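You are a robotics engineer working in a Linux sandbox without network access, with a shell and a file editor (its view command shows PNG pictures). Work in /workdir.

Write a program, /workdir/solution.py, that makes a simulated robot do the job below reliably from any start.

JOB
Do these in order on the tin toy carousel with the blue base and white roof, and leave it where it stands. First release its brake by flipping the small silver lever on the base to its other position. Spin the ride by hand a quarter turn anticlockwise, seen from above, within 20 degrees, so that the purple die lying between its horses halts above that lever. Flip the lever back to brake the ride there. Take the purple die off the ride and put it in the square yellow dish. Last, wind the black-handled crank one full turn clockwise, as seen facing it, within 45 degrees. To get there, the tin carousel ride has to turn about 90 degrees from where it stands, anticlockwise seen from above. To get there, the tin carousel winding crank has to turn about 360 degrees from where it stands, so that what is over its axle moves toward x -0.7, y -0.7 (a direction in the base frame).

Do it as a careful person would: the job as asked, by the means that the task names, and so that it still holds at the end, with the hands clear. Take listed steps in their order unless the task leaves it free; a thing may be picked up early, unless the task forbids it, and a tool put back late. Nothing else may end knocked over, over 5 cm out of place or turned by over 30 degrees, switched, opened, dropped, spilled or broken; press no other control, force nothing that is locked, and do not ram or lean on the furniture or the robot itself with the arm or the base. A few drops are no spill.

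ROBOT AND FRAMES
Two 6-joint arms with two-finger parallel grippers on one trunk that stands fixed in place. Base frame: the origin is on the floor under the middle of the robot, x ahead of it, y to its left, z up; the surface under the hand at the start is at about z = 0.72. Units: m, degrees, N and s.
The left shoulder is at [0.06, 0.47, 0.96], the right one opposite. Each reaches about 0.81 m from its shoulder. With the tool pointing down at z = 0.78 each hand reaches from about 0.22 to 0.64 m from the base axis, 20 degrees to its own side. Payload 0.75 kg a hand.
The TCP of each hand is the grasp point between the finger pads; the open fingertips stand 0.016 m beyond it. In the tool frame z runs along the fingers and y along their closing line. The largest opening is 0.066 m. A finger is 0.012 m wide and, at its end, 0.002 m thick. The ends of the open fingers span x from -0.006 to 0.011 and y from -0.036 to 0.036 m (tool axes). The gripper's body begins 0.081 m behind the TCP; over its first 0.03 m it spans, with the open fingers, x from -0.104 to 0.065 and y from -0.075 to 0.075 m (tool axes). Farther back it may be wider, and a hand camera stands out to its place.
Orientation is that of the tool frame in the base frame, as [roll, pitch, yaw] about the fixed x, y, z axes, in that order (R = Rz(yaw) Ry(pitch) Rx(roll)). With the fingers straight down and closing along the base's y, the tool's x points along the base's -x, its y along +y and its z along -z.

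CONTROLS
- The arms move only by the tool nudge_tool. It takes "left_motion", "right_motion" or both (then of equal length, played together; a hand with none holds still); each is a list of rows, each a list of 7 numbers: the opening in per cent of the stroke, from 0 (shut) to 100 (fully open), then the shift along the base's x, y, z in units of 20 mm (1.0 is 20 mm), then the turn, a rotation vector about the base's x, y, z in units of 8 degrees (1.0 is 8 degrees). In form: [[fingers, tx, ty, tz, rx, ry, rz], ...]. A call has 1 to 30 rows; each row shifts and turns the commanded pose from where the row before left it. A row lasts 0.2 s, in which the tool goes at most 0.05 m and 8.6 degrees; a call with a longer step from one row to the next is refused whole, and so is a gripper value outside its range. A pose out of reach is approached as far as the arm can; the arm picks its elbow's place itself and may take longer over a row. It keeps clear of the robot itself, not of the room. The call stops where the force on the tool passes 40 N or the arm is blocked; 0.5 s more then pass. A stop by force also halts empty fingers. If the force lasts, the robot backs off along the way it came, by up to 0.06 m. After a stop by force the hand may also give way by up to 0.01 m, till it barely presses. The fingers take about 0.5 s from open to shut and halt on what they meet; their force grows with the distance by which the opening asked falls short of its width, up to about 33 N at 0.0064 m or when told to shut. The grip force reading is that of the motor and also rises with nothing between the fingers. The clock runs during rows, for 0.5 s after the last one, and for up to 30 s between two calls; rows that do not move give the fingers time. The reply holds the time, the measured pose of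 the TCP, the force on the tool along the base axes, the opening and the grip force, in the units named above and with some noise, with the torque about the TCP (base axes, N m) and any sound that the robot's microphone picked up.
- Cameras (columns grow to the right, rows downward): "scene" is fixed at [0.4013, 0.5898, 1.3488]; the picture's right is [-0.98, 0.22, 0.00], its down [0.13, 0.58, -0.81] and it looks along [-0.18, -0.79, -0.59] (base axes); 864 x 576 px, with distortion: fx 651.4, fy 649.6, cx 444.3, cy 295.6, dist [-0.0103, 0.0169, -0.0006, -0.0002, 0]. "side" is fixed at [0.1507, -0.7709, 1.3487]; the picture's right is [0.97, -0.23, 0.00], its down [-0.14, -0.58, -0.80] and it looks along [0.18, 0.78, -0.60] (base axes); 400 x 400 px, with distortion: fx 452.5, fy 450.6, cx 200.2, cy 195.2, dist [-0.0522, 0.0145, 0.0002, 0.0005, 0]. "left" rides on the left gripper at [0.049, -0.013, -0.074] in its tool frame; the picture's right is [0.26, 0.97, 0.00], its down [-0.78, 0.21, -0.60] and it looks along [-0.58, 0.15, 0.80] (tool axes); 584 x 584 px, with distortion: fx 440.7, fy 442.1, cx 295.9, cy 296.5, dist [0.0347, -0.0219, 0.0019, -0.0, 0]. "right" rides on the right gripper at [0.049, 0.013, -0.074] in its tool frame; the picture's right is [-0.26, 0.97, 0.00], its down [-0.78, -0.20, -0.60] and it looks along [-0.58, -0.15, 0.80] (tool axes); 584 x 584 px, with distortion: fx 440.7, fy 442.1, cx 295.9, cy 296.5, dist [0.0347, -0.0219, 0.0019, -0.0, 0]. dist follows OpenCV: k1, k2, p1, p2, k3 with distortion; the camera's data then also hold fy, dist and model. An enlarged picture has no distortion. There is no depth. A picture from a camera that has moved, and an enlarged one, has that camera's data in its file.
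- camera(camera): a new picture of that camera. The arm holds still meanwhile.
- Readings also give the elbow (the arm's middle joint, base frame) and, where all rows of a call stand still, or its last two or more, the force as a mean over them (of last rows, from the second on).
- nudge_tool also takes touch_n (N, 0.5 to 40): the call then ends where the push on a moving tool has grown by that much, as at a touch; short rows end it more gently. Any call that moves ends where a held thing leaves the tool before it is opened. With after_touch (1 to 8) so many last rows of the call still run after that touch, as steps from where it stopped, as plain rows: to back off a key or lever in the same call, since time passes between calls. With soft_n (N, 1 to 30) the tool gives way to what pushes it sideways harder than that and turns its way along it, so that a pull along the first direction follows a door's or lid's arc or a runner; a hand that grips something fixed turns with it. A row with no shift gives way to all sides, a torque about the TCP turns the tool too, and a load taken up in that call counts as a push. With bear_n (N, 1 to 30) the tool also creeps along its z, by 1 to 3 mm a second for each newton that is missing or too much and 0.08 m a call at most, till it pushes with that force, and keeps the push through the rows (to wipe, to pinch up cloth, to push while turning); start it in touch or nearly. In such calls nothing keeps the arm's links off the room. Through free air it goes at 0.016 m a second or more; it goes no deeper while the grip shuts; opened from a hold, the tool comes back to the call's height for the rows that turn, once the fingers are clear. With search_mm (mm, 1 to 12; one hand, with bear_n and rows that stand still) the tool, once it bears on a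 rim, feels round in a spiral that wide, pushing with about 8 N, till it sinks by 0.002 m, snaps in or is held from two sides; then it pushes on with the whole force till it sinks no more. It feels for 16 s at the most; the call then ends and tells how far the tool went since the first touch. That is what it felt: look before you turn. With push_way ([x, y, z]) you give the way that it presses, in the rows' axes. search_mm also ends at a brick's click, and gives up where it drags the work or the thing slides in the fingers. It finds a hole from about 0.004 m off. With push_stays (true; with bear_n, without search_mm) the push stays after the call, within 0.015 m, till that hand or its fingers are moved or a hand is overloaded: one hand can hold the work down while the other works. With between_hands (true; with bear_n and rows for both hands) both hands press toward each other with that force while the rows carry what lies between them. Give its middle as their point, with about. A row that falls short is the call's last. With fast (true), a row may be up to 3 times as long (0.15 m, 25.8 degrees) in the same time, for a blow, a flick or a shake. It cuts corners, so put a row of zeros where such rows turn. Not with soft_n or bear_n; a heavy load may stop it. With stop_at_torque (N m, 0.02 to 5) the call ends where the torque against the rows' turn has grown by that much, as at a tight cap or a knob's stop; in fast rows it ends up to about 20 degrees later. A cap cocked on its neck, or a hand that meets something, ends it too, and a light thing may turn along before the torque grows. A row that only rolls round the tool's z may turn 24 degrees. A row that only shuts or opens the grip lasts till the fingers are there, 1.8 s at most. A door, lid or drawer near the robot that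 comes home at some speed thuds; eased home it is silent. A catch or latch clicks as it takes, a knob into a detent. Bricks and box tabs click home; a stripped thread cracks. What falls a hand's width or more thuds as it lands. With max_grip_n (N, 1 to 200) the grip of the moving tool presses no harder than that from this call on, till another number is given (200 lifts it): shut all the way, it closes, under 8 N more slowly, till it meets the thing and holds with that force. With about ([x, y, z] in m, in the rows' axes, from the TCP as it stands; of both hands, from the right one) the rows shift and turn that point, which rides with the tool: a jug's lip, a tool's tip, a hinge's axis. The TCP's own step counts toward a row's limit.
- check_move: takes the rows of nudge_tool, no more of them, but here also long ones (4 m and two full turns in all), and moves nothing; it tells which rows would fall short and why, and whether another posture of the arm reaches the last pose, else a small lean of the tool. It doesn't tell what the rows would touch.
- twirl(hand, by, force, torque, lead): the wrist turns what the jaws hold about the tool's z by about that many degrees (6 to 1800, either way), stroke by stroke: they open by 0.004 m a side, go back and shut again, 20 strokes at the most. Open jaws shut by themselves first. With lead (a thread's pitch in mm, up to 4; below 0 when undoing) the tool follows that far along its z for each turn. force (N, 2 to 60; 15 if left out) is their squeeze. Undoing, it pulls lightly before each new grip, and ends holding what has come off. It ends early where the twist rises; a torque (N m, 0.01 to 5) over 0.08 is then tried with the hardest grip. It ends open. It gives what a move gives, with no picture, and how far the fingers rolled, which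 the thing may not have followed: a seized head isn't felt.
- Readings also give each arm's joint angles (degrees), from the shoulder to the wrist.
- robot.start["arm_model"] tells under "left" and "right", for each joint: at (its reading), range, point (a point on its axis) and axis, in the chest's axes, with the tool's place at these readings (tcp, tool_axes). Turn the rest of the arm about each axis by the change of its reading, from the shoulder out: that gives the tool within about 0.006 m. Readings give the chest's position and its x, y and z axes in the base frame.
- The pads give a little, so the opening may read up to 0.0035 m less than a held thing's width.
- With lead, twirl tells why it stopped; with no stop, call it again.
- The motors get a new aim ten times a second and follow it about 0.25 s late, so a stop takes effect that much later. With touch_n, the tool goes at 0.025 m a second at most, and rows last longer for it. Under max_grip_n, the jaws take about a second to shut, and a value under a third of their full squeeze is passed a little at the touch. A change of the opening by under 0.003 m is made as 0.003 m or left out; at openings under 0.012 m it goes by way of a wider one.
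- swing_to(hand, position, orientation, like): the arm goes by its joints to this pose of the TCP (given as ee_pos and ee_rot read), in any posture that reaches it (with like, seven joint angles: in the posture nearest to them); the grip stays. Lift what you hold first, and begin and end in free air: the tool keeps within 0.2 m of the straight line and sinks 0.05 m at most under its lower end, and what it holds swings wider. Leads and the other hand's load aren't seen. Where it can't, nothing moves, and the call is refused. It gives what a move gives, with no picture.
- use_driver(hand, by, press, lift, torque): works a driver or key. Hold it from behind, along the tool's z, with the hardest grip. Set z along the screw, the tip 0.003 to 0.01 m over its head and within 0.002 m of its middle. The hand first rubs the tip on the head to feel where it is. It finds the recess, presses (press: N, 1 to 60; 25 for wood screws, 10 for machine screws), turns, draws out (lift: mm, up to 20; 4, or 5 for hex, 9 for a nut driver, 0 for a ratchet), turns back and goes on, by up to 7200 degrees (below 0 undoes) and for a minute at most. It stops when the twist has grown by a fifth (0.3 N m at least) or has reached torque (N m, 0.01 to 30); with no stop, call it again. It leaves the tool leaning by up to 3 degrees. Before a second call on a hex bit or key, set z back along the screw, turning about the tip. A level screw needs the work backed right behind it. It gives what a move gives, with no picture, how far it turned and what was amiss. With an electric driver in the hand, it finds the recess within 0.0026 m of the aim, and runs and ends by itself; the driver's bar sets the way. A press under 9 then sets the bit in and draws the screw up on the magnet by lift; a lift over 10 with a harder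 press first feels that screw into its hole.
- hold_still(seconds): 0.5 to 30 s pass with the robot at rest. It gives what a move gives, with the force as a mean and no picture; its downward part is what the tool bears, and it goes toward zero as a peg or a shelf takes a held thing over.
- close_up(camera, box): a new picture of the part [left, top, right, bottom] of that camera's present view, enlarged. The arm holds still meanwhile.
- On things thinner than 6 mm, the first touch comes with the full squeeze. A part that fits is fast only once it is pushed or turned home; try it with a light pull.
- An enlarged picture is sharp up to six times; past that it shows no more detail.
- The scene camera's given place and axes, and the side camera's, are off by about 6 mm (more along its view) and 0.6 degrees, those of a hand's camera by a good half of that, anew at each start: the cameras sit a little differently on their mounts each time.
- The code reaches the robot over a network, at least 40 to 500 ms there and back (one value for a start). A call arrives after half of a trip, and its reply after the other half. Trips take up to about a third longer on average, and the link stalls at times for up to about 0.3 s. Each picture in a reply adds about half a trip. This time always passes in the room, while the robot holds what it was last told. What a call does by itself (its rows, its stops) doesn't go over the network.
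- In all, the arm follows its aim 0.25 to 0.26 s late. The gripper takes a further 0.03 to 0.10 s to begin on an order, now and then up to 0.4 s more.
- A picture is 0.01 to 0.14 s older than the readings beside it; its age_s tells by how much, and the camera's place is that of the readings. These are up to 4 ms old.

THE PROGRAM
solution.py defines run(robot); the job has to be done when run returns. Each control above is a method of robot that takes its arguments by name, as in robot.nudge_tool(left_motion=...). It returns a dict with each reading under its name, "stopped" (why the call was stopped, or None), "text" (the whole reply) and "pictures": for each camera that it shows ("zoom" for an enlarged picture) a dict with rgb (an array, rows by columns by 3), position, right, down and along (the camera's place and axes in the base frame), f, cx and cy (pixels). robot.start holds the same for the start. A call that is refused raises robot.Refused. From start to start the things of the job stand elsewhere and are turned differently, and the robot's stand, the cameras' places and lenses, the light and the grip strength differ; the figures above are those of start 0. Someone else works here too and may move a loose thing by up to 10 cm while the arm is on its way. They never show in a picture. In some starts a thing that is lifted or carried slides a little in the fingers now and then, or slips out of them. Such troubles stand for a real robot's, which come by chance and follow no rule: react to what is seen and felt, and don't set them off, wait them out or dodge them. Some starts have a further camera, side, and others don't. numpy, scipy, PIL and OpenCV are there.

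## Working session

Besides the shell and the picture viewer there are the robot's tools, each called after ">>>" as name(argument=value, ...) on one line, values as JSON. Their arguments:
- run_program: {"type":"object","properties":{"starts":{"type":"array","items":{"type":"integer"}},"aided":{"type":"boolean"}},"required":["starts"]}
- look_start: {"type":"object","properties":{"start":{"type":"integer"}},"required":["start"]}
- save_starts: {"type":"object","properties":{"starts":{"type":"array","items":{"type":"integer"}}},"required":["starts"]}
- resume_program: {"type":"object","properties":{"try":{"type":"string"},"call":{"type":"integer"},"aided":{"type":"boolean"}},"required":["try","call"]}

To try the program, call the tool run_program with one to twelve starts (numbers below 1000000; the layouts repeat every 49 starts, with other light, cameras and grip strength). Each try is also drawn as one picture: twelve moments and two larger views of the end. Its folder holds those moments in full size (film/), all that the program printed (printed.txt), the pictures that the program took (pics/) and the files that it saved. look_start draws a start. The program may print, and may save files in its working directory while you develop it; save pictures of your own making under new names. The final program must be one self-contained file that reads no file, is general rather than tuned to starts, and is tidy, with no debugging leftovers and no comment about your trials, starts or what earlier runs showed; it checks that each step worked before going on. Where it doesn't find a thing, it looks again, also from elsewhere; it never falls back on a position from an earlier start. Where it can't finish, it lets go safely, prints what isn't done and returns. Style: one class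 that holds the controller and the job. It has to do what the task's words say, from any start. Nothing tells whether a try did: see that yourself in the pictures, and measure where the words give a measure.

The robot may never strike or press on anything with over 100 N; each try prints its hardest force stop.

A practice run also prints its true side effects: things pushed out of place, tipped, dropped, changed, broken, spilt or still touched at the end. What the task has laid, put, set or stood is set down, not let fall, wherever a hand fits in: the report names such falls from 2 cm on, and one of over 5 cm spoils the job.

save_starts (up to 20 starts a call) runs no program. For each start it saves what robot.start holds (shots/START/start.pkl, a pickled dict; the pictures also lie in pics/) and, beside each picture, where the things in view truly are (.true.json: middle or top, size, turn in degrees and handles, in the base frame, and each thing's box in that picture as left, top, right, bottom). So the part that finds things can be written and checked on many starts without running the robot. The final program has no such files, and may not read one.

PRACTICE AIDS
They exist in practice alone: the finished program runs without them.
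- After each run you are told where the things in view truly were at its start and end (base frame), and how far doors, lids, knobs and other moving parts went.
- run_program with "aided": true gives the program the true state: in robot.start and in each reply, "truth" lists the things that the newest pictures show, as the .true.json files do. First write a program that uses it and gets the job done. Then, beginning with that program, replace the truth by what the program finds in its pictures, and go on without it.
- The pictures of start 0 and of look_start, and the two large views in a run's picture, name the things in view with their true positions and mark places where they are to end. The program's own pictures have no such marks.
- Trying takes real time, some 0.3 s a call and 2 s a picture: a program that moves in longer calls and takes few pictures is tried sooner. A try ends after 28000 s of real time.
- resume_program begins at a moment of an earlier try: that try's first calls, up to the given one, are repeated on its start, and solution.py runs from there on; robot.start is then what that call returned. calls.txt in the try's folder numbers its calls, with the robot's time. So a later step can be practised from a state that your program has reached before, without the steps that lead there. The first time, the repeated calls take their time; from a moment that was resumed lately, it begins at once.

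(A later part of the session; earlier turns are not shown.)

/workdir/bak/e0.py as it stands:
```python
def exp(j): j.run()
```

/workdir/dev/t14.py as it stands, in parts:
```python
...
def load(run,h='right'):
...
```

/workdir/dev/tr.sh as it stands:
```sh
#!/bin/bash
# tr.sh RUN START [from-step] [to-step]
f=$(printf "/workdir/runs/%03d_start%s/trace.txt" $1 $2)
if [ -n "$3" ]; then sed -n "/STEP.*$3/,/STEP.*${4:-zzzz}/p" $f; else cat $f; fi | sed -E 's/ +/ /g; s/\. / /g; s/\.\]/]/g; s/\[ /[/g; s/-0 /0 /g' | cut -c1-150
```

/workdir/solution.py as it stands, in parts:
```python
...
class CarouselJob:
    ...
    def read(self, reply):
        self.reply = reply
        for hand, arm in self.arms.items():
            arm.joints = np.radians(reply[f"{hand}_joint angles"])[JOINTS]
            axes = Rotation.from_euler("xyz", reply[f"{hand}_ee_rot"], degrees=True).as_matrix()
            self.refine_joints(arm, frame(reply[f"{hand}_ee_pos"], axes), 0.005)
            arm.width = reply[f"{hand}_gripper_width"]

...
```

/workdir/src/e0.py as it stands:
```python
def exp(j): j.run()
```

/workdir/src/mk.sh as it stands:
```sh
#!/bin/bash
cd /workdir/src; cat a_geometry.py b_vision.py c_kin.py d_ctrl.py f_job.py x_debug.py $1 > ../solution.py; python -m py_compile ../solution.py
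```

>>> run_program(starts=[7007,7008,7009,7010,7011,7012,7013,7014,7015,7016,7017,7018])

```text
start 7007: the program ran to its end; ended at 459 s after 271 calls; force stops 1, the hardest at 40 N; side effects: none; picture: runs/065_start7007/film.png
truly, at the start (base frame, m): tin carousel brake lever middle [0.38, 0.001, 0.763], turned to -0.0 degrees (shut 0.0, open 50.0); tin carousel ride middle [0.52, 0.0, 0.95], turned to 0.0 degrees (shut 0.0, open 360.0); game die middle [0.524, 0.049, 0.843], turned -129.0 degrees; finished badge dish middle [0.428, -0.324, 0.732], turned -7.0 degrees; tin carousel winding crank middle [0.404, 0.116, 0.744], turned to -0.0 degrees (shut 0.0, open 360.0); tin carousel middle [0.52, 0.0, 0.773], turned -135.0 degrees
truly, at the end (base frame, m): tin carousel brake lever middle [0.379, 0.001, 0.763], turned to -0.0 degrees (shut 0.0, open 50.0); tin carousel ride middle [0.519, 0.001, 0.95], turned to 92.5 degrees (shut 0.0, open 360.0); game die middle [0.419, -0.318, 0.733], turned -55.0 degrees; finished badge dish middle [0.428, -0.324, 0.732], turned -7.0 degrees; tin carousel winding crank middle [0.398, 0.111, 0.745], turned to 347.3 degrees (shut 0.0, open 360.0); toy truck middle [0.33, -0.56, 0.733], turned -140.0 degrees; toy robot middle [0.36, -0.72, 0.786], turned -90.0 degrees
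truly, parts that move: tin carousel brake lever turns from 0 (shut) to 50 (open) degrees: -0 at the start, -0 to 50 on the way, -0 at the end; tin carousel ride turns from 0 (shut) to 360 (open) degrees: 0 at the start, -1.7 to 92.7 on the way, 92.5 at the end; tin carousel winding crank turns from 0 (shut) to 360 (open) degrees: -0 at the start, -0 to 347.3 on the way, 347.3 at the end
The job is done.

start 7008: the program ran to its end; ended at 542 s after 278 calls; force stops 0; side effects: none; picture: runs/065_start7008/film.png
truly, at the start (base frame, m): tin carousel brake lever middle [0.38, -0.049, 0.763], turned to -0.0 degrees (shut 0.0, open 50.0); tin carousel ride middle [0.52, -0.05, 0.95], turned to 0.0 degrees (shut 0.0, open 360.0); game die middle [0.512, 0.013, 0.843], turned -159.0 degrees; finished badge dish middle [0.455, -0.35, 0.732], turned -147.0 degrees; tin carousel winding crank middle [0.404, 0.066, 0.744], turned to -0.0 degrees (shut 0.0, open 360.0); tin carousel middle [0.52, -0.05, 0.773], turned -135.0 degrees
truly, at the end (base frame, m): tin carousel brake lever middle [0.38, -0.049, 0.763], turned to -0.0 degrees (shut 0.0, open 50.0); tin carousel ride middle [0.52, -0.05, 0.95], turned to 87.4 degrees (shut 0.0, open 360.0); game die middle [0.444, -0.349, 0.733], turned -88.0 degrees; finished badge dish middle [0.455, -0.35, 0.732], turned -147.0 degrees; tin carousel winding crank middle [0.403, 0.065, 0.744], turned to 358.4 degrees (shut 0.0, open 360.0); toy truck middle [0.33, -0.61, 0.733], turned -140.0 degrees
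truly, parts that move: tin carousel brake lever turns from 0 (shut) to 50 (open) degrees: -0 at the start, -0 to 50 on the way, -0 at the end; tin carousel ride turns from 0 (shut) to 360 (open) degrees: 0 at the start, -0.6 to 87.5 on the way, 87.4 at the end; tin carousel winding crank turns from 0 (shut) to 360 (open) degrees: -0 at the start, -0.6 to 358.4 on the way, 358.4 at the end
The job is done.

start 7009: the program ran to its end; ended at 591 s after 278 calls; force stops 0; side effects: none; picture: runs/065_start7009/film.png
truly, at the start (base frame, m): tin carousel brake lever middle [0.38, 0.001, 0.763], turned to -0.0 degrees (shut 0.0, open 50.0); tin carousel ride middle [0.52, 0.0, 0.95], turned to 0.0 degrees (shut 0.0, open 360.0); game die middle [0.52, 0.038, 0.843], turned 101.0 degrees; finished badge dish middle [0.439, -0.361, 0.732], turned -111.0 degrees; tin carousel winding crank middle [0.404, 0.116, 0.744], turned to -0.0 degrees (shut 0.0, open 360.0); tin carousel middle [0.52, 0.0, 0.773], turned -135.0 degrees
truly, at the end (base frame, m): tin carousel brake lever middle [0.38, 0.001, 0.763], turned to -0.0 degrees (shut 0.0, open 50.0); tin carousel ride middle [0.52, 0.001, 0.95], turned to 89.9 degrees (shut 0.0, open 360.0); game die middle [0.433, -0.354, 0.733], turned 159.0 degrees; finished badge dish middle [0.441, -0.36, 0.732], turned -111.0 degrees; tin carousel winding crank middle [0.403, 0.115, 0.744], turned to 358.1 degrees (shut 0.0, open 360.0); toy truck middle [0.33, -0.56, 0.733], turned -140.0 degrees
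truly, parts that move: tin carousel brake lever turns from 0 (shut) to 50 (open) degrees: -0 at the start, -0 to 50 on the way, -0 at the end; tin carousel ride turns from 0 (shut) to 360 (open) degrees: 0 at the start, -1 to 90.2 on the way, 89.9 at the end; tin carousel winding crank turns from 0 (shut) to 360 (open) degrees: -0 at the start, -0 to 358.1 on the way, 358.1 at the end
The job is done.

start 7010: the program ran to its end; ended at 506 s after 281 calls; force stops 0; side effects: none; picture: runs/065_start7010/film.png
truly, at the start (base frame, m): tin carousel brake lever middle [0.38, 0.001, 0.763], turned to -0.0 degrees (shut 0.0, open 50.0); tin carousel ride middle [0.52, 0.0, 0.95], turned to 0.0 degrees (shut 0.0, open 360.0); game die middle [0.509, 0.102, 0.843], turned -125.0 degrees; finished badge dish middle [0.512, -0.349, 0.732], turned -153.0 degrees; tin carousel winding crank middle [0.404, 0.116, 0.744], turned to -0.0 degrees (shut 0.0, open 360.0); tin carousel middle [0.52, 0.0, 0.773], turned -135.0 degrees
truly, at the end (base frame, m): tin carousel brake lever middle [0.381, 0.001, 0.763], turned to -0.0 degrees (shut 0.0, open 50.0); tin carousel ride middle [0.521, 0.001, 0.95], turned to 89.6 degrees (shut 0.0, open 360.0); game die middle [0.51, -0.346, 0.733], turned -106.0 degrees; finished badge dish middle [0.512, -0.349, 0.732], turned -153.0 degrees; tin carousel winding crank middle [0.401, 0.113, 0.744], turned to 352.8 degrees (shut 0.0, open 360.0); toy truck middle [0.33, -0.56, 0.733], turned -140.0 degrees
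truly, parts that move: tin carousel brake lever turns from 0 (shut) to 50 (open) degrees: -0 at the start, -0 to 50 on the way, -0 at the end; tin carousel ride turns from 0 (shut) to 360 (open) degrees: 0 at the start, -1.4 to 89.6 on the way, 89.6 at the end; tin carousel winding crank turns from 0 (shut) to 360 (open) degrees: -0 at the start, -0 to 352.8 on the way, 352.8 at the end
The job is done.

start 7011: the program ran to its end; ended at 518 s after 299 calls; force stops 0; side effects: none; picture: runs/065_start7011/film.png
truly, at the start (base frame, m): tin carousel brake lever middle [0.43, 0.001, 0.763], turned to -0.0 degrees (shut 0.0, open 50.0); tin carousel ride middle [0.57, 0.0, 0.95], turned to 0.0 degrees (shut 0.0, open 360.0); game die middle [0.579, 0.054, 0.843], turned -62.0 degrees; finished badge dish middle [0.445, -0.399, 0.732], turned 77.0 degrees; tin carousel winding crank middle [0.454, 0.116, 0.744], turned to -0.0 degrees (shut 0.0, open 360.0)
truly, at the end (base frame, m): tin carousel brake lever middle [0.433, 0.002, 0.763], turned to -0.0 degrees (shut 0.0, open 50.0); tin carousel ride middle [0.573, 0.003, 0.95], turned to 94.4 degrees (shut 0.0, open 360.0); game die middle [0.432, -0.397, 0.733], turned -55.0 degrees; finished badge dish middle [0.445, -0.399, 0.732], turned 77.0 degrees; tin carousel winding crank middle [0.454, 0.115, 0.744], turned to 355.8 degrees (shut 0.0, open 360.0); toy truck middle [0.38, -0.56, 0.733], turned -140.0 degrees
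truly, parts that move: tin carousel brake lever turns from 0 (shut) to 50 (open) degrees: -0 at the start, -0 to 50 on the way, -0 at the end; tin carousel ride turns from 0 (shut) to 360 (open) degrees: 0 at the start, -0.7 to 94.6 on the way, 94.4 at the end; tin carousel winding crank turns from 0 (shut) to 360 (open) degrees: -0 at the start, -0 to 355.8 on the way, 355.8 at the end
The job is done.

start 7012: the program ran to its end; ended at 506 s after 299 calls; force stops 0; side effects: none; picture: runs/065_start7012/film.png
truly, at the start (base frame, m): tin carousel brake lever middle [0.43, 0.101, 0.763], turned to -0.0 degrees (shut 0.0, open 50.0); tin carousel ride middle [0.57, 0.1, 0.95], turned to 0.0 degrees (shut 0.0, open 360.0); game die middle [0.552, 0.152, 0.843], turned 170.0 degrees; finished badge dish middle [0.457, -0.269, 0.732], turned 174.0 degrees; tin carousel winding crank middle [0.454, 0.216, 0.744], turned to -0.0 degrees (shut 0.0, open 360.0); tin carousel middle [0.57, 0.1, 0.773], turned -135.0 degrees
truly, at the end (base frame, m): tin carousel brake lever middle [0.428, 0.1, 0.763], turned to -0.0 degrees (shut 0.0, open 50.0); tin carousel ride middle [0.568, 0.101, 0.95], turned to 89.1 degrees (shut 0.0, open 360.0); game die middle [0.456, -0.27, 0.733], turned -116.0 degrees; finished badge dish middle [0.457, -0.269, 0.732], turned 174.0 degrees; tin carousel winding crank middle [0.448, 0.213, 0.744], turned to 356.6 degrees (shut 0.0, open 360.0); toy truck middle [0.38, -0.46, 0.733], turned -140.0 degrees; toy robot middle [0.41, -0.62, 0.786], turned -90.0 degrees
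truly, parts that move: tin carousel brake lever turns from 0 (shut) to 50 (open) degrees: -0 at the start, -0 to 50 on the way, -0 at the end; tin carousel ride turns from 0 (shut) to 360 (open) degrees: 0 at the start, -1.2 to 93.3 on the way, 89.1 at the end; tin carousel winding crank turns from 0 (shut) to 360 (open) degrees: -0 at the start, -0.6 to 356.6 on the way, 356.6 at the end
The job is done.

start 7013: the program ran to its end; ended at 453 s after 266 calls; force stops 0; side effects: none; picture: runs/065_start7013/film.png
truly, at the start (base frame, m): tin carousel brake lever middle [0.38, -0.049, 0.763], turned to -0.0 degrees (shut 0.0, open 50.0); tin carousel ride middle [0.52, -0.05, 0.95], turned to 0.0 degrees (shut 0.0, open 360.0); game die middle [0.518, -0.013, 0.843], turned 91.0 degrees; finished badge dish middle [0.552, -0.405, 0.732], turned 178.0 degrees; tin carousel winding crank middle [0.404, 0.066, 0.744], turned to -0.0 degrees (shut 0.0, open 360.0); tin carousel middle [0.52, -0.05, 0.773], turned -135.0 degrees
truly, at the end (base frame, m): tin carousel brake lever middle [0.38, -0.048, 0.763], turned to -0.0 degrees (shut 0.0, open 50.0); tin carousel ride middle [0.52, -0.05, 0.95], turned to 88.8 degrees (shut 0.0, open 360.0); game die middle [0.543, -0.401, 0.733], turned 155.0 degrees; finished badge dish middle [0.552, -0.405, 0.732], turned 178.0 degrees; tin carousel winding crank middle [0.404, 0.066, 0.744], turned to 358.9 degrees (shut 0.0, open 360.0); toy truck middle [0.33, -0.61, 0.733], turned -140.0 degrees
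truly, parts that move: tin carousel brake lever turns from 0 (shut) to 50 (open) degrees: -0 at the start, -0 to 50 on the way, -0 at the end; tin carousel ride turns from 0 (shut) to 360 (open) degrees: 0 at the start, -1.1 to 88.9 on the way, 88.8 at the end; tin carousel winding crank turns from 0 (shut) to 360 (open) degrees: -0 at the start, -0 to 358.9 on the way, 358.9 at the end
The job is done.

start 7014: the program ran to its end; ended at 477 s after 284 calls; force stops 0; side effects: none; picture: runs/065_start7014/film.png
truly, at the start (base frame, m): tin carousel brake lever middle [0.38, -0.049, 0.763], turned to -0.0 degrees (shut 0.0, open 50.0); tin carousel ride middle [0.52, -0.05, 0.95], turned to 0.0 degrees (shut 0.0, open 360.0); game die middle [0.535, 0.021, 0.843], turned -35.0 degrees; finished badge dish middle [0.46, -0.346, 0.732], turned 20.0 degrees; tin carousel winding crank middle [0.404, 0.066, 0.744], turned to -0.0 degrees (shut 0.0, open 360.0); tin carousel middle [0.52, -0.05, 0.773], turned -135.0 degrees
truly, at the end (base frame, m): tin carousel brake lever middle [0.38, -0.049, 0.763], turned to -0.0 degrees (shut 0.0, open 50.0); tin carousel ride middle [0.52, -0.05, 0.95], turned to 86.8 degrees (shut 0.0, open 360.0); game die middle [0.466, -0.332, 0.733], turned -78.0 degrees; finished badge dish middle [0.46, -0.346, 0.732], turned 20.0 degrees; tin carousel winding crank middle [0.402, 0.064, 0.744], turned to 355.5 degrees (shut 0.0, open 360.0); toy truck middle [0.33, -0.61, 0.733], turned -140.0 degrees
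truly, parts that move: tin carousel brake lever turns from 0 (shut) to 50 (open) degrees: -0 at the start, -0 to 50 on the way, -0 at the end; tin carousel ride turns from 0 (shut) to 360 (open) degrees: 0 at the start, -1.2 to 87.5 on the way, 86.8 at the end; tin carousel winding crank turns from 0 (shut) to 360 (open) degrees: -0 at the start, -0.4 to 355.5 on the way, 355.5 at the end
The job is done.

start 7015: the program ran to its end; ended at 526 s after 302 calls; force stops 0; side effects: none; picture: runs/065_start7015/film.png
truly, at the start (base frame, m): tin carousel brake lever middle [0.38, -0.099, 0.763], turned to -0.0 degrees (shut 0.0, open 50.0); tin carousel ride middle [0.52, -0.1, 0.95], turned to -0.0 degrees (shut 0.0, open 360.0); game die middle [0.515, -0.035, 0.843], turned 26.0 degrees; finished badge dish middle [0.437, -0.439, 0.732], turned 62.0 degrees; tin carousel winding crank middle [0.404, 0.016, 0.744], turned to 0.0 degrees (shut 0.0, open 360.0); tin carousel middle [0.52, -0.1, 0.773], turned -135.0 degrees
truly, at the end (base frame, m): tin carousel brake lever middle [0.38, -0.099, 0.763], turned to -0.0 degrees (shut 0.0, open 50.0); tin carousel ride middle [0.52, -0.1, 0.95], turned to 89.7 degrees (shut 0.0, open 360.0); game die middle [0.438, -0.427, 0.733], turned 67.0 degrees; finished badge dish middle [0.437, -0.439, 0.732], turned 62.0 degrees; tin carousel winding crank middle [0.404, 0.015, 0.744], turned to 359.9 degrees (shut 0.0, open 360.0); toy truck middle [0.33, -0.66, 0.733], turned -140.0 degrees
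truly, parts that move: tin carousel brake lever turns from 0 (shut) to 50 (open) degrees: -0 at the start, -0 to 50 on the way, -0 at the end; tin carousel ride turns from 0 (shut) to 360 (open) degrees: -0 at the start, -1.2 to 89.8 on the way, 89.7 at the end; tin carousel winding crank turns from 0 (shut) to 360 (open) degrees: 0 at the start, -0.3 to 359.9 on the way, 359.9 at the end
The job is done.

start 7016: the program ran to its end; ended at 474 s after 279 calls; force stops 0; side effects: none; picture: runs/065_start7016/film.png
truly, at the start (base frame, m): tin carousel brake lever middle [0.38, 0.051, 0.763], turned to -0.0 degrees (shut 0.0, open 50.0); tin carousel ride middle [0.52, 0.05, 0.95], turned to 0.0 degrees (shut 0.0, open 360.0); game die middle [0.506, 0.114, 0.843], turned 45.0 degrees; finished badge dish middle [0.411, -0.309, 0.732], turned 74.0 degrees; tin carousel winding crank middle [0.404, 0.166, 0.744], turned to -0.0 degrees (shut 0.0, open 360.0); tin carousel middle [0.52, 0.05, 0.773], turned -135.0 degrees
truly, at the end (base frame, m): tin carousel brake lever middle [0.379, 0.05, 0.763], turned to -0.0 degrees (shut 0.0, open 50.0); tin carousel ride middle [0.518, 0.051, 0.95], turned to 90.5 degrees (shut 0.0, open 360.0); game die middle [0.401, -0.309, 0.733], turned 126.0 degrees; finished badge dish middle [0.411, -0.309, 0.732], turned 74.0 degrees; tin carousel winding crank middle [0.398, 0.162, 0.744], turned to 353.5 degrees (shut 0.0, open 360.0); toy truck middle [0.33, -0.51, 0.733], turned -140.0 degrees; toy robot middle [0.36, -0.67, 0.786], turned -90.0 degrees; soft dusting brush middle [0.48, -0.57, 0.74], turned -90.0 degrees
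truly, parts that move: tin carousel brake lever turns from 0 (shut) to 50 (open) degrees: -0 at the start, -0 to 50 on the way, -0 at the end; tin carousel ride turns from 0 (shut) to 360 (open) degrees: 0 at the start, -0.8 to 91 on the way, 90.5 at the end; tin carousel winding crank turns from 0 (shut) to 360 (open) degrees: -0 at the start, -0.8 to 353.5 on the way, 353.5 at the end
The job is done.

start 7017: the program ran to its end; ended at 457 s after 287 calls; force stops 0; side effects: none; picture: runs/065_start7017/film.png
truly, at the start (base frame, m): tin carousel brake lever middle [0.43, -0.049, 0.763], turned to -0.0 degrees (shut 0.0, open 50.0); tin carousel ride middle [0.57, -0.05, 0.95], turned to 0.0 degrees (shut 0.0, open 360.0); game die middle [0.571, 0.017, 0.843], turned 131.0 degrees; finished badge dish middle [0.425, -0.432, 0.732], turned 100.0 degrees; tin carousel winding crank middle [0.454, 0.066, 0.744], turned to -0.0 degrees (shut 0.0, open 360.0); tin carousel middle [0.57, -0.05, 0.773], turned -135.0 degrees
truly, at the end (base frame, m): tin carousel brake lever middle [0.43, -0.049, 0.763], turned to -0.0 degrees (shut 0.0, open 50.0); tin carousel ride middle [0.57, -0.05, 0.95], turned to 88.0 degrees (shut 0.0, open 360.0); game die middle [0.423, -0.428, 0.733], turned 161.0 degrees; finished badge dish middle [0.425, -0.433, 0.732], turned 100.0 degrees; tin carousel winding crank middle [0.452, 0.065, 0.744], turned to 359.6 degrees (shut 0.0, open 360.0); toy truck middle [0.38, -0.61, 0.733], turned -140.0 degrees
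truly, parts that move: tin carousel brake lever turns from 0 (shut) to 50 (open) degrees: -0 at the start, -0 to 50 on the way, -0 at the end; tin carousel ride turns from 0 (shut) to 360 (open) degrees: 0 at the start, -1.5 to 88.7 on the way, 88 at the end; tin carousel winding crank turns from 0 (shut) to 360 (open) degrees: -0 at the start, -0 to 359.6 on the way, 359.6 at the end
The job is done.

start 7018: the program ran to its end; ended at 435 s after 256 calls; force stops 0; side effects: none; picture: runs/065_start7018/film.png
truly, at the start (base frame, m): tin carousel brake lever middle [0.43, 0.001, 0.763], turned to -0.0 degrees (shut 0.0, open 50.0); tin carousel ride middle [0.57, 0.0, 0.95], turned to 0.0 degrees (shut 0.0, open 360.0); game die middle [0.586, 0.083, 0.843], turned 11.0 degrees; finished badge dish middle [0.532, -0.365, 0.732], turned -87.0 degrees; tin carousel winding crank middle [0.454, 0.116, 0.744], turned to -0.0 degrees (shut 0.0, open 360.0); tin carousel middle [0.57, 0.0, 0.773], turned -135.0 degrees
truly, at the end (base frame, m): tin carousel brake lever middle [0.429, 0.0, 0.763], turned to -0.0 degrees (shut 0.0, open 50.0); tin carousel ride middle [0.569, 0.001, 0.95], turned to 87.5 degrees (shut 0.0, open 360.0); game die middle [0.523, -0.359, 0.733], turned 70.0 degrees; finished badge dish middle [0.532, -0.365, 0.732], turned -87.0 degrees; tin carousel winding crank middle [0.451, 0.115, 0.744], turned to 358.8 degrees (shut 0.0, open 360.0); toy truck middle [0.38, -0.56, 0.733], turned -140.0 degrees
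truly, parts that move: tin carousel brake lever turns from 0 (shut) to 50 (open) degrees: -0 at the start, -0 to 50 on the way, -0 at the end; tin carousel ride turns from 0 (shut) to 360 (open) degrees: 0 at the start, -1.7 to 88.1 on the way, 87.5 at the end; tin carousel winding crank turns from 0 (shut) to 360 (open) degrees: -0 at the start, -0 to 358.8 on the way, 358.8 at the end
The job is done.
```

```bash
cd /workdir; cmp solution.py bak/final_v3.py && echo same; ls runs/065_start7007; grep -n -i -B4 -A4 "stop" runs/065_start7007/calls.txt | cut -c1-260 | head -40; head -5 runs/065_start7007/calls.txt | cut -c1-200
```

```text
same
calls.txt
film
film.png
pics
printed.txt
solution.py
1 1.8 s swing_to
2 3.5 s swing_to
3 3.6 s camera
4 6.6 s swing_to
5 8.1 s swing_to
```

View /workdir/runs/065_start7007/film.png

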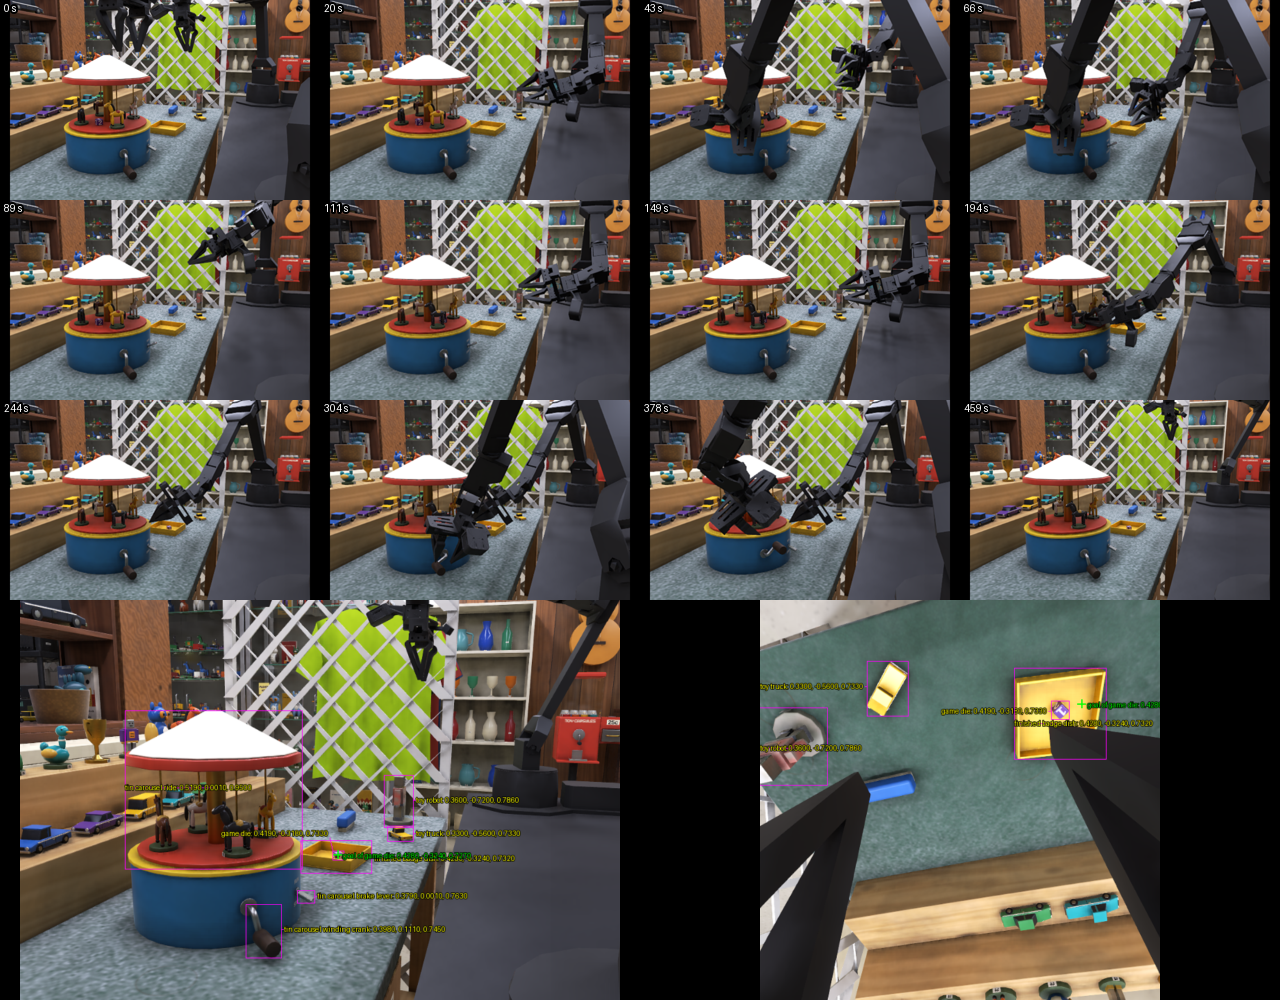

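```bash
cd /workdir/src; ./mk.sh e0.py
```

```text
(no output)
```

>>> run_program(starts=[7007,7019,7020,7021,7022,7023,7025,7026])

```text
start 7007: the program ran to its end; ended at 465 s after 274 calls; force stops 0; side effects: none; picture: runs/066_start7007/film.png
truly, at the start (base frame, m): tin carousel brake lever middle [0.38, 0.001, 0.763], turned to -0.0 degrees (shut 0.0, open 50.0); tin carousel ride middle [0.52, 0.0, 0.95], turned to 0.0 degrees (shut 0.0, open 360.0); game die middle [0.524, 0.049, 0.843], turned -129.0 degrees; finished badge dish middle [0.428, -0.324, 0.732], turned -7.0 degrees; tin carousel winding crank middle [0.404, 0.116, 0.744], turned to -0.0 degrees (shut 0.0, open 360.0); tin carousel middle [0.52, 0.0, 0.773], turned -135.0 degrees
truly, at the end (base frame, m): tin carousel brake lever middle [0.379, 0.001, 0.763], turned to -0.0 degrees (shut 0.0, open 50.0); tin carousel ride middle [0.519, 0.001, 0.95], turned to 91.1 degrees (shut 0.0, open 360.0); game die middle [0.418, -0.319, 0.733], turned -54.0 degrees; finished badge dish middle [0.428, -0.324, 0.732], turned -7.0 degrees; tin carousel winding crank middle [0.399, 0.112, 0.745], turned to 349.7 degrees (shut 0.0, open 360.0); toy truck middle [0.33, -0.56, 0.733], turned -140.0 degrees; toy robot middle [0.36, -0.72, 0.786], turned -90.0 degrees
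truly, parts that move: tin carousel brake lever turns from 0 (shut) to 50 (open) degrees: -0 at the start, -0 to 50 on the way, -0 at the end; tin carousel ride turns from 0 (shut) to 360 (open) degrees: 0 at the start, -1.7 to 91.5 on the way, 91.1 at the end; tin carousel winding crank turns from 0 (shut) to 360 (open) degrees: -0 at the start, -0 to 349.7 on the way, 349.7 at the end
The job is done.
cpu 55

start 7019: the program ran to its end; ended at 547 s after 284 calls; force stops 0; side effects: none; picture: runs/066_start7019/film.png
truly, at the start (base frame, m): tin carousel brake lever middle [0.38, 0.001, 0.763], turned to -0.0 degrees (shut 0.0, open 50.0); tin carousel ride middle [0.52, 0.0, 0.95], turned to -0.0 degrees (shut 0.0, open 360.0); game die middle [0.532, 0.094, 0.843], turned -89.0 degrees; finished badge dish middle [0.434, -0.404, 0.732], turned -63.0 degrees; tin carousel winding crank middle [0.404, 0.116, 0.744], turned to 0.0 degrees (shut 0.0, open 360.0); tin carousel middle [0.52, 0.0, 0.773], turned -135.0 degrees
truly, at the end (base frame, m): tin carousel brake lever middle [0.379, 0.001, 0.763], turned to -0.0 degrees (shut 0.0, open 50.0); tin carousel ride middle [0.519, 0.001, 0.95], turned to 87.4 degrees (shut 0.0, open 360.0); game die middle [0.426, -0.396, 0.733], turned -20.0 degrees; finished badge dish middle [0.435, -0.404, 0.732], turned -63.0 degrees; tin carousel winding crank middle [0.4, 0.114, 0.744], turned to 354.9 degrees (shut 0.0, open 360.0); toy truck middle [0.33, -0.56, 0.733], turned -140.0 degrees
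truly, parts that move: tin carousel brake lever turns from 0 (shut) to 50 (open) degrees: -0 at the start, -0 to 50 on the way, -0 at the end; tin carousel ride turns from 0 (shut) to 360 (open) degrees: -0 at the start, -0.7 to 87.5 on the way, 87.4 at the end; tin carousel winding crank turns from 0 (shut) to 360 (open) degrees: 0 at the start, 0 to 354.9 on the way, 354.9 at the end
The job is done.
cpu 54

start 7020: the program ran to its end; ended at 488 s after 300 calls; force stops 0; side effects: none; picture: runs/066_start7020/film.png
truly, at the start (base frame, m): tin carousel brake lever middle [0.38, -0.099, 0.763], turned to -0.0 degrees (shut 0.0, open 50.0); tin carousel ride middle [0.52, -0.1, 0.95], turned to 0.0 degrees (shut 0.0, open 360.0); game die middle [0.514, -0.024, 0.843], turned 167.0 degrees; finished badge dish middle [0.553, -0.47, 0.732], turned -24.0 degrees; tin carousel winding crank middle [0.404, 0.016, 0.744], turned to -0.0 degrees (shut 0.0, open 360.0); tin carousel middle [0.52, -0.1, 0.773], turned -135.0 degrees
truly, at the end (base frame, m): tin carousel brake lever middle [0.381, -0.099, 0.763], turned to -0.0 degrees (shut 0.0, open 50.0); tin carousel ride middle [0.521, -0.1, 0.95], turned to 89.6 degrees (shut 0.0, open 360.0); game die middle [0.545, -0.465, 0.733], turned -134.0 degrees; finished badge dish middle [0.553, -0.47, 0.732], turned -24.0 degrees; tin carousel winding crank middle [0.401, 0.013, 0.744], turned to 352.0 degrees (shut 0.0, open 360.0); toy truck middle [0.33, -0.66, 0.733], turned -140.0 degrees
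truly, parts that move: tin carousel brake lever turns from 0 (shut) to 50 (open) degrees: -0 at the start, -0 to 50 on the way, -0 at the end; tin carousel ride turns from 0 (shut) to 360 (open) degrees: 0 at the start, -1.1 to 89.7 on the way, 89.6 at the end; tin carousel winding crank turns from 0 (shut) to 360 (open) degrees: -0 at the start, -1.4 to 352 on the way, 352 at the end
The job is done.
cpu 62

start 7021: the program ran to its end; ended at 497 s after 273 calls; force stops 0; side effects: none; picture: runs/066_start7021/film.png
truly, at the start (base frame, m): tin carousel brake lever middle [0.38, 0.001, 0.763], turned to -0.0 degrees (shut 0.0, open 50.0); tin carousel ride middle [0.52, 0.0, 0.95], turned to 0.0 degrees (shut 0.0, open 360.0); game die middle [0.536, 0.047, 0.843], turned -150.0 degrees; finished badge dish middle [0.464, -0.383, 0.732], turned -122.0 degrees; tin carousel winding crank middle [0.404, 0.116, 0.744], turned to -0.0 degrees (shut 0.0, open 360.0); tin carousel middle [0.52, 0.0, 0.773], turned -135.0 degrees
truly, at the end (base frame, m): tin carousel brake lever middle [0.38, 0.001, 0.763], turned to -0.0 degrees (shut 0.0, open 50.0); tin carousel ride middle [0.519, 0.001, 0.95], turned to 91.0 degrees (shut 0.0, open 360.0); game die middle [0.455, -0.384, 0.733], turned -100.0 degrees; finished badge dish middle [0.465, -0.383, 0.732], turned -122.0 degrees; tin carousel winding crank middle [0.401, 0.114, 0.744], turned to 356.1 degrees (shut 0.0, open 360.0); toy truck middle [0.33, -0.56, 0.733], turned -140.0 degrees
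truly, parts that move: tin carousel brake lever turns from 0 (shut) to 50 (open) degrees: -0 at the start, -0 to 50 on the way, -0 at the end; tin carousel ride turns from 0 (shut) to 360 (open) degrees: 0 at the start, -1.2 to 91.3 on the way, 91 at the end; tin carousel winding crank turns from 0 (shut) to 360 (open) degrees: -0 at the start, -0 to 356.1 on the way, 356.1 at the end
The job is done.
cpu 55

start 7022: the program ran to its end; ended at 534 s after 306 calls; force stops 0; side effects: none; picture: runs/066_start7022/film.png
truly, at the start (base frame, m): tin carousel brake lever middle [0.38, -0.099, 0.763], turned to -0.0 degrees (shut 0.0, open 50.0); tin carousel ride middle [0.52, -0.1, 0.95], turned to 0.0 degrees (shut 0.0, open 360.0); game die middle [0.505, -0.04, 0.843], turned -163.0 degrees; finished badge dish middle [0.5, -0.483, 0.732], turned 45.0 degrees; tin carousel winding crank middle [0.404, 0.016, 0.744], turned to -0.0 degrees (shut 0.0, open 360.0); tin carousel middle [0.52, -0.1, 0.773], turned -135.0 degrees
truly, at the end (base frame, m): tin carousel brake lever middle [0.38, -0.099, 0.763], turned to -0.0 degrees (shut 0.0, open 50.0); tin carousel ride middle [0.52, -0.1, 0.95], turned to 88.9 degrees (shut 0.0, open 360.0); game die middle [0.511, -0.486, 0.733], turned -130.0 degrees; finished badge dish middle [0.504, -0.483, 0.732], turned 45.0 degrees; tin carousel winding crank middle [0.403, 0.015, 0.744], turned to 359.4 degrees (shut 0.0, open 360.0); toy truck middle [0.33, -0.66, 0.733], turned -140.0 degrees
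truly, parts that move: tin carousel brake lever turns from 0 (shut) to 50 (open) degrees: -0 at the start, -0 to 50 on the way, -0 at the end; tin carousel ride turns from 0 (shut) to 360 (open) degrees: 0 at the start, -1.5 to 89.1 on the way, 88.9 at the end; tin carousel winding crank turns from 0 (shut) to 360 (open) degrees: -0 at the start, -0 to 359.4 on the way, 359.4 at the end
The job is done.
cpu 65

start 7023: the program ran to its end; ended at 418 s after 268 calls; force stops 0; side effects: none; picture: runs/066_start7023/film.png
truly, at the start (base frame, m): tin carousel brake lever middle [0.38, 0.051, 0.763], turned to -0.0 degrees (shut 0.0, open 50.0); tin carousel ride middle [0.52, 0.05, 0.95], turned to -0.0 degrees (shut 0.0, open 360.0); game die middle [0.528, 0.152, 0.843], turned -38.0 degrees; finished badge dish middle [0.385, -0.309, 0.732], turned -2.0 degrees; tin carousel winding crank middle [0.404, 0.166, 0.744], turned to 0.0 degrees (shut 0.0, open 360.0); tin carousel middle [0.52, 0.05, 0.773], turned -135.0 degrees
truly, at the end (base frame, m): tin carousel brake lever middle [0.378, 0.05, 0.763], turned to -0.0 degrees (shut 0.0, open 50.0); tin carousel ride middle [0.518, 0.051, 0.95], turned to 87.3 degrees (shut 0.0, open 360.0); game die middle [0.377, -0.303, 0.733], turned 3.0 degrees; finished badge dish middle [0.385, -0.309, 0.732], turned -2.0 degrees; tin carousel winding crank middle [0.395, 0.159, 0.745], turned to 346.7 degrees (shut 0.0, open 360.0); toy truck middle [0.33, -0.51, 0.733], turned -140.0 degrees; toy robot middle [0.36, -0.67, 0.786], turned -90.0 degrees; soft dusting brush middle [0.48, -0.57, 0.74], turned -90.0 degrees
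truly, parts that move: tin carousel brake lever turns from 0 (shut) to 50 (open) degrees: -0 at the start, -0 to 50 on the way, -0 at the end; tin carousel ride turns from 0 (shut) to 360 (open) degrees: -0 at the start, -1 to 88 on the way, 87.3 at the end; tin carousel winding crank turns from 0 (shut) to 360 (open) degrees: 0 at the start, -1.8 to 346.7 on the way, 346.7 at the end
The job is done.
cpu 51

start 7025: the program ran to its end; ended at 472 s after 267 calls; force stops 0; side effects: none; picture: runs/066_start7025/film.png
truly, at the start (base frame, m): tin carousel brake lever middle [0.38, -0.049, 0.763], turned to -0.0 degrees (shut 0.0, open 50.0); tin carousel ride middle [0.52, -0.05, 0.95], turned to 0.0 degrees (shut 0.0, open 360.0); game die middle [0.519, 0.026, 0.843], turned -7.0 degrees; finished badge dish middle [0.441, -0.417, 0.732], turned 67.0 degrees; tin carousel winding crank middle [0.404, 0.066, 0.744], turned to -0.0 degrees (shut 0.0, open 360.0); tin carousel middle [0.52, -0.05, 0.773], turned -135.0 degrees
truly, at the end (base frame, m): tin carousel brake lever middle [0.381, -0.048, 0.763], turned to -0.0 degrees (shut 0.0, open 50.0); tin carousel ride middle [0.521, -0.049, 0.95], turned to 88.9 degrees (shut 0.0, open 360.0); game die middle [0.435, -0.414, 0.733], turned 69.0 degrees; finished badge dish middle [0.442, -0.417, 0.732], turned 67.0 degrees; tin carousel winding crank middle [0.403, 0.065, 0.744], turned to 355.1 degrees (shut 0.0, open 360.0); toy truck middle [0.33, -0.61, 0.733], turned -140.0 degrees
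truly, parts that move: tin carousel brake lever turns from 0 (shut) to 50 (open) degrees: -0 at the start, -0 to 50 on the way, -0 at the end; tin carousel ride turns from 0 (shut) to 360 (open) degrees: 0 at the start, -0.8 to 88.9 on the way, 88.9 at the end; tin carousel winding crank turns from 0 (shut) to 360 (open) degrees: -0 at the start, -0 to 355.1 on the way, 355.1 at the end
The job is done.
cpu 53

start 7026: the program ran to its end; ended at 523 s after 293 calls; force stops 0; side effects: none; picture: runs/066_start7026/film.png
truly, at the start (base frame, m): tin carousel brake lever middle [0.33, -0.049, 0.763], turned to -0.0 degrees (shut 0.0, open 50.0); tin carousel ride middle [0.47, -0.05, 0.95], turned to 0.0 degrees (shut 0.0, open 360.0); game die middle [0.487, -0.014, 0.843], turned -163.0 degrees; finished badge dish middle [0.427, -0.382, 0.732], turned -18.0 degrees; tin carousel winding crank middle [0.354, 0.066, 0.744], turned to -0.0 degrees (shut 0.0, open 360.0); tin carousel middle [0.47, -0.05, 0.773], turned -135.0 degrees
truly, at the end (base frame, m): tin carousel brake lever middle [0.329, -0.049, 0.763], turned to -0.0 degrees (shut 0.0, open 50.0); tin carousel ride middle [0.469, -0.049, 0.95], turned to 89.8 degrees (shut 0.0, open 360.0); game die middle [0.421, -0.376, 0.733], turned -109.0 degrees; finished badge dish middle [0.427, -0.382, 0.732], turned -18.0 degrees; tin carousel winding crank middle [0.35, 0.065, 0.744], turned to 358.5 degrees (shut 0.0, open 360.0); toy truck middle [0.28, -0.61, 0.733], turned -140.0 degrees
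truly, parts that move: tin carousel brake lever turns from 0 (shut) to 50 (open) degrees: -0 at the start, -0 to 50 on the way, -0 at the end; tin carousel ride turns from 0 (shut) to 360 (open) degrees: 0 at the start, -1.1 to 91.1 on the way, 89.8 at the end; tin carousel winding crank turns from 0 (shut) to 360 (open) degrees: -0 at the start, -0.7 to 358.5 on the way, 358.5 at the end
The job is done.
cpu 57
```

```bash
cd /workdir; cp bak/final_v3.py solution.py; grep -B6 -A4 STOPPED runs/066_*/trace.txt | sed -E 's/ +/ /g; s/runs.066_start//; s/.trace.txt//' | cut -c1-170 | head -60
```

```text
(no output)
```

```bash
cd /workdir; cmp solution.py bak/final_v3.py && echo final-in-place; cd dev; cat > t97.py <<'E'
import pickle,sys,glob,re,numpy as np
for f in sorted(glob.glob(f'/workdir/runs/{int(sys.argv[1]):03d}_*/log.pkl')):
    log=pickle.load(open(f,'rb')); tr=open(f.replace('log.pkl','trace.txt')).read()
    steps=[(int(n),s) for n,s in re.findall(r'STEP (\d+) (\w+)',tr)]
    F=[(np.linalg.norm(r[h+'_force']),n+1,h[0],h+'_motion' in kw or kw.get('hand')==h) for n,(k,kw,r) in enumerate(log) for h in ('left','right') if h+'_force' in r]
    out=[]
    for (a,s),(b,_) in zip(steps,steps[1:]+[(9999,'')]):
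        G=[x for x in F if a<x[1]<=b and x[3]]
        if G and max(G)[0]>24: m=max(G); out.append('%s %.0f@%d%s'%(s[:5],*m[:3]))
    print(f.split('start')[1][:4],' | '.join(out))
E
python t97.py 66; diff <(cut -d' ' -f4- ../runs/065_start7007/calls.txt) <(cut -d' ' -f4- ../runs/066_start7007/calls.txt); ./tr.sh 66 7007 releasing turning | grep -E "push|HEARD" | cut -c1-90
```

```text
final-in-place
7007 relea 29@24l | windi 30@152r
7019 relea 28@26l | putti 24@124r | windi 31@157r
7020 relea 27@30l | windi 33@179r
7021 relea 30@26l | windi 30@151r
7022 relea 30@31l | windi 29@229l
7023 relea 30@23l | windi 29@149r
7025 findi 29@13r | relea 30@51r | turni 31@67r | braki 33@72r | putti 31@96r | check 28@139r | windi 31@157r | check 30@263r
7026 relea 31@25l | windi 31@151r
26d25
< nudge_tool
33,34d31
< nudge_tool
< nudge_tool
47d43
< nudge_tool
100d95
< swing_to
103a99
> swing_to
113d108
< swing_to
117d111
< nudge_tool
119a114,116
> nudge_tool
> nudge_tool
> nudge_tool
157d153
< nudge_tool
195d190
< swing_to
205d199
< swing_to
215d208
< swing_to
224a218
> swing_to
233a228
> swing_to
242a238,245
> swing_to
> nudge_tool
> camera
> nudge_tool
> nudge_tool
> nudge_tool
> nudge_tool
> nudge_tool
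 push 21 l 6 err [1 0 1] F [7 -7 13] w 0.0 g 26 
 push 22 l 10 err [0 0 1] F [6 -8 16] w 0.0 g 26 
 push 23 l 14 err [0 0 1] F [-4 1 23] w 0.0 g 26 
 push 24 l 17 err [0 0 1] F [3 -2 29] w 0.0 g 25 
 push 34 r 2 err [-2 0 -3] F [6 9 -14] w 40.0 g 0 
 push 35 r 4 err [-2 0 -3] F [6 12 -16] w 40.5 g 1 
 push 36 r 6 err [-2 0 -2] F [6 5 -15] w 41.4 g 4 
 push 37 r 8 err [-1 2 4] F [2 1 -13] w 40.7 g 2 
 HEARD 38 click
 push 38 r 10 err [1 4 4] F [5 7 -22] w 41.1 g 4 
```

```bash
cd /workdir/dev; python - <<'E'
for r in ('065','066'):
    L=[l.split() for l in open(f'../runs/{r}_start7007/calls.txt')]
    t=[0]+[float(l[1]) for l in L]
    print(r,' '.join('%s%s:%.1f'%(l[0],l[3][0],t[i+1]-t[i]) for i,l in enumerate(L) if 14<i<165)); print()
E
./tr.sh 66 7025 finding releasing | grep plan; ./tr.sh 66 7007 finding releasing | grep plan
```

```text
065 16s:1.9 17c:0.1 18n:2.6 19c:0.2 20n:1.5 21n:1.3 22n:1.2 23n:1.3 24n:1.3 25n:1.2 26n:2.5 27s:2.1 28s:1.9 29s:1.9 30s:1.4 31c:0.2 32n:2.9 33n:1.3 34n:1.3 35c:0.2 36n:2.7 37n:1.3 38n:1.3 39n:1.3 40n:1.2 41n:1.3 42n:1.3 43n:1.3 44n:1.8 45n:2.1 46n:1.7 47n:2.0 48s:2.0 49s:1.9 50n:1.8 51s:2.6 52s:1.9 53s:2.0 54s:1.2 55c:0.1 56c:0.9 57n:2.9 58s:1.8 59s:1.6 60n:1.6 61n:1.9 62n:1.9 63n:1.9 64n:1.8 65n:1.9 66n:2.1 67n:2.0 68s:1.7 69s:1.5 70s:1.5 71s:1.1 72c:0.1 73c:0.8 74n:3.0 75s:3.0 76s:1.8 77s:1.7 78s:1.5 79c:0.2 80n:3.0 81c:0.1 82n:2.6 83n:1.2 84n:1.4 85n:1.2 86n:2.1 87n:2.7 88n:2.0 89s:2.3 90s:1.9 91s:1.9 92s:1.2 93c:0.2 94c:0.7 95c:0.5 96c:0.3 97s:2.2 98s:1.7 99s:1.8 100s:1.1 101c:0.2 102s:2.6 103s:1.9 104c:0.2 105c:0.8 106c:0.5 107s:1.9 108s:1.7 109n:5.8 110s:3.5 111s:1.7 112s:1.9 113s:1.6 114c:0.1 115n:3.6 116n:1.3 117n:1.3 118c:0.2 119n:2.4 120c:0.1 121n:2.4 122n:1.9 123n:1.2 124n:1.3 125n:1.7 126n:2.6 127n:6.7 128c:0.1 129n:2.4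 130n:1.5 131n:1.7 132n:2.1 133s:2.6 134s:2.0 135c:0.2 136c:0.3 137n:2.1 138s:2.8 139s:2.1 140s:1.2 141c:0.1 142c:0.8 143n:2.7 144s:1.5 145s:1.5 146s:1.5 147s:1.2 148c:0.2 149n:2.6 150c:0.1 151n:1.6 152n:1.3 153n:1.2 154n:1.3 155n:1.3 156n:1.2 157n:3.4 158s:1.7 159s:1.5 160s:1.5 161n:1.9 162c:0.1 163n:3.0 164n:1.9 165n:2.7

066 16s:1.9 17c:0.2 18n:2.5 19c:0.2 20n:1.6 21n:1.3 22n:1.3 23n:1.2 24n:1.3 25n:2.4 26s:2.0 27s:1.9 28s:1.9 29s:1.4 30c:0.2 31n:3.0 32c:0.2 33n:2.5 34n:1.3 35n:1.3 36n:1.2 37n:1.3 38n:1.3 39n:1.3 40n:1.8 41n:2.1 42n:1.5 43n:2.0 44s:2.0 45s:1.9 46n:1.9 47s:2.5 48s:1.9 49s:1.9 50s:1.2 51c:0.2 52c:0.8 53n:2.9 54s:1.8 55s:1.6 56n:1.8 57n:1.9 58n:1.8 59n:1.9 60n:1.8 61n:1.9 62n:2.1 63n:2.0 64s:1.7 65s:1.5 66s:1.5 67s:1.1 68c:0.1 69c:0.9 70n:2.9 71s:2.9 72s:1.7 73s:1.6 74s:1.6 75c:0.2 76n:2.9 77c:0.2 78n:2.7 79n:1.2 80n:1.3 81n:1.3 82n:1.8 83n:2.5 84n:2.1 85s:2.3 86s:1.9 87s:1.9 88s:1.2 89c:0.2 90c:0.8 91c:0.5 92c:0.4 93s:2.9 94s:2.1 95s:1.0 96c:0.2 97s:2.0 98s:2.0 99s:1.9 100c:0.2 101c:0.8 102c:0.5 103s:2.0 104s:1.7 105n:5.7 106s:3.0 107s:1.8 108s:1.2 109c:0.2 110n:3.7 111n:1.2 112c:0.2 113n:2.4 114n:1.3 115n:1.3 116n:1.3 117c:0.1 118n:2.5 119n:1.8 120n:1.3 121n:1.2 122n:1.7 123n:2.7 124n:6.6 125c:0.1 126n:2.5 127n:1.5 128n:1.8 129n:2.1 130s:2.6 131s:2.0 132c:0.1 133c:0.4 134n:2.2 135s:2.8 136s:2.0 137s:1.2 138c:0.2 139c:0.8 140n:2.7 141s:1.4 142s:1.5 143s:1.5 144s:1.2 145c:0.2 146n:2.6 147c:0.1 148n:1.6 149n:1.3 150n:1.3 151n:1.2 152n:1.3 153n:3.3 154s:1.7 155s:1.5 156s:1.5 157n:1.8 158c:0.1 159n:3.0 160n:1.9 161n:2.7 162n:1.9 163n:1.8 164s:3.3 165s:1.8

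 plan l 24 0.0s [] merit 100.9 score 98.4 q [84 10 124 -71 39 115]
 plan r 30 0.0s [] merit 103.8 score 100.5 q [87 52 48 -50 109 11]
 plan l 24 0.0s [] merit 100.9 score 98.9 q [79 4 117 -44 45 91]
 plan r 30 0.0s [] merit 92.9 score 91.0 q [92 27 108 -80 77 -9]
```

```bash
cd /workdir/dev; cat > t98.py <<'E'
import pickle,glob,numpy as np
R=[]
for f in sorted(glob.glob('/workdir/runs/0*/log.pkl')):
    name=f.split('/')[-2]
    if int(name[:3])<26: continue
    log=pickle.load(open(f,'rb'))
    for n,(k,kw,r) in enumerate(log):
        if k=='swing_to':
            h=kw['hand']; q=r[h+'_joint angles']; R.append((np.linalg.norm(r[h+'_force']),q[3],q[5],name,n+1,h,bool(r['stopped'])))
A=np.array([r[:3] for r in R]); print(len(A),len({r[3] for r in R}))
for lo,hi in ((0,30),(30,40),(40,50),(50,60),(60,70),(70,90),(90,120),(120,140),(140,180)):
    m=(A[:,1]>=lo)&(A[:,1]<hi)
    if m.any(): print(lo,hi,m.sum(),np.percentile(A[m,0],[50,90,99,100]).round())
for r in sorted(R,reverse=True)[:14]: print('%.0f'%r[0],*r[1:])
E
python t98.py; grep -l STOPPED ../runs/0[2-6]*/trace.txt | sed 's/.*runs.//; s/.trace.txt//' | tr '\n' ' '
```

```text
9905 133
30 40 3 [28. 30. 31. 31.]
40 50 20 [30. 32. 34. 34.]
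50 60 40 [26. 29. 31. 31.]
60 70 100 [22. 24. 26. 27.]
70 90 893 [17. 21. 23. 25.]
90 120 6271 [13. 17. 19. 22.]
120 140 1983 [12. 15. 17. 19.]
140 180 595 [13. 15. 17. 17.]
34 48.2 81.1 050_start17 406 right False
33 48.8 96.7 066_start7025 72 right False
32 41.7 110.1 066_start7025 91 right False
31 42.2 102.9 066_start7025 67 right False
31 49.0 90.8 055_start507 160 right False
31 51.6 105.6 066_start7025 96 right False
31 43.3 114.7 027_start37 96 right False
31 41.2 110.3 066_start7025 101 right False
31 33.3 118.3 027_start37 94 right False
30 40.7 110.6 066_start7025 68 right False
30 50.1 111.9 030_start123 210 right False
30 45.1 82.9 050_start17 403 right False
30 46.2 108.7 066_start7025 263 right False
30 53.3 91.7 050_start39 200 left False
020_start5 021_start17 021_start5 022_start5 031_start152 031_start184 033_start152 033_start184 034_start152 034_start184 034_start5 036_start152 036_start184 037_start152 037_start184 060_start360 060_start507 062_start311 
```

```bash
cd /workdir; cat > solution.py <<'E'
def run(robot):
    s = robot.start
    print(s.get("stopped"), s.get("left_force"), s.get("right_force"))
E
```

```text
(no output)
```

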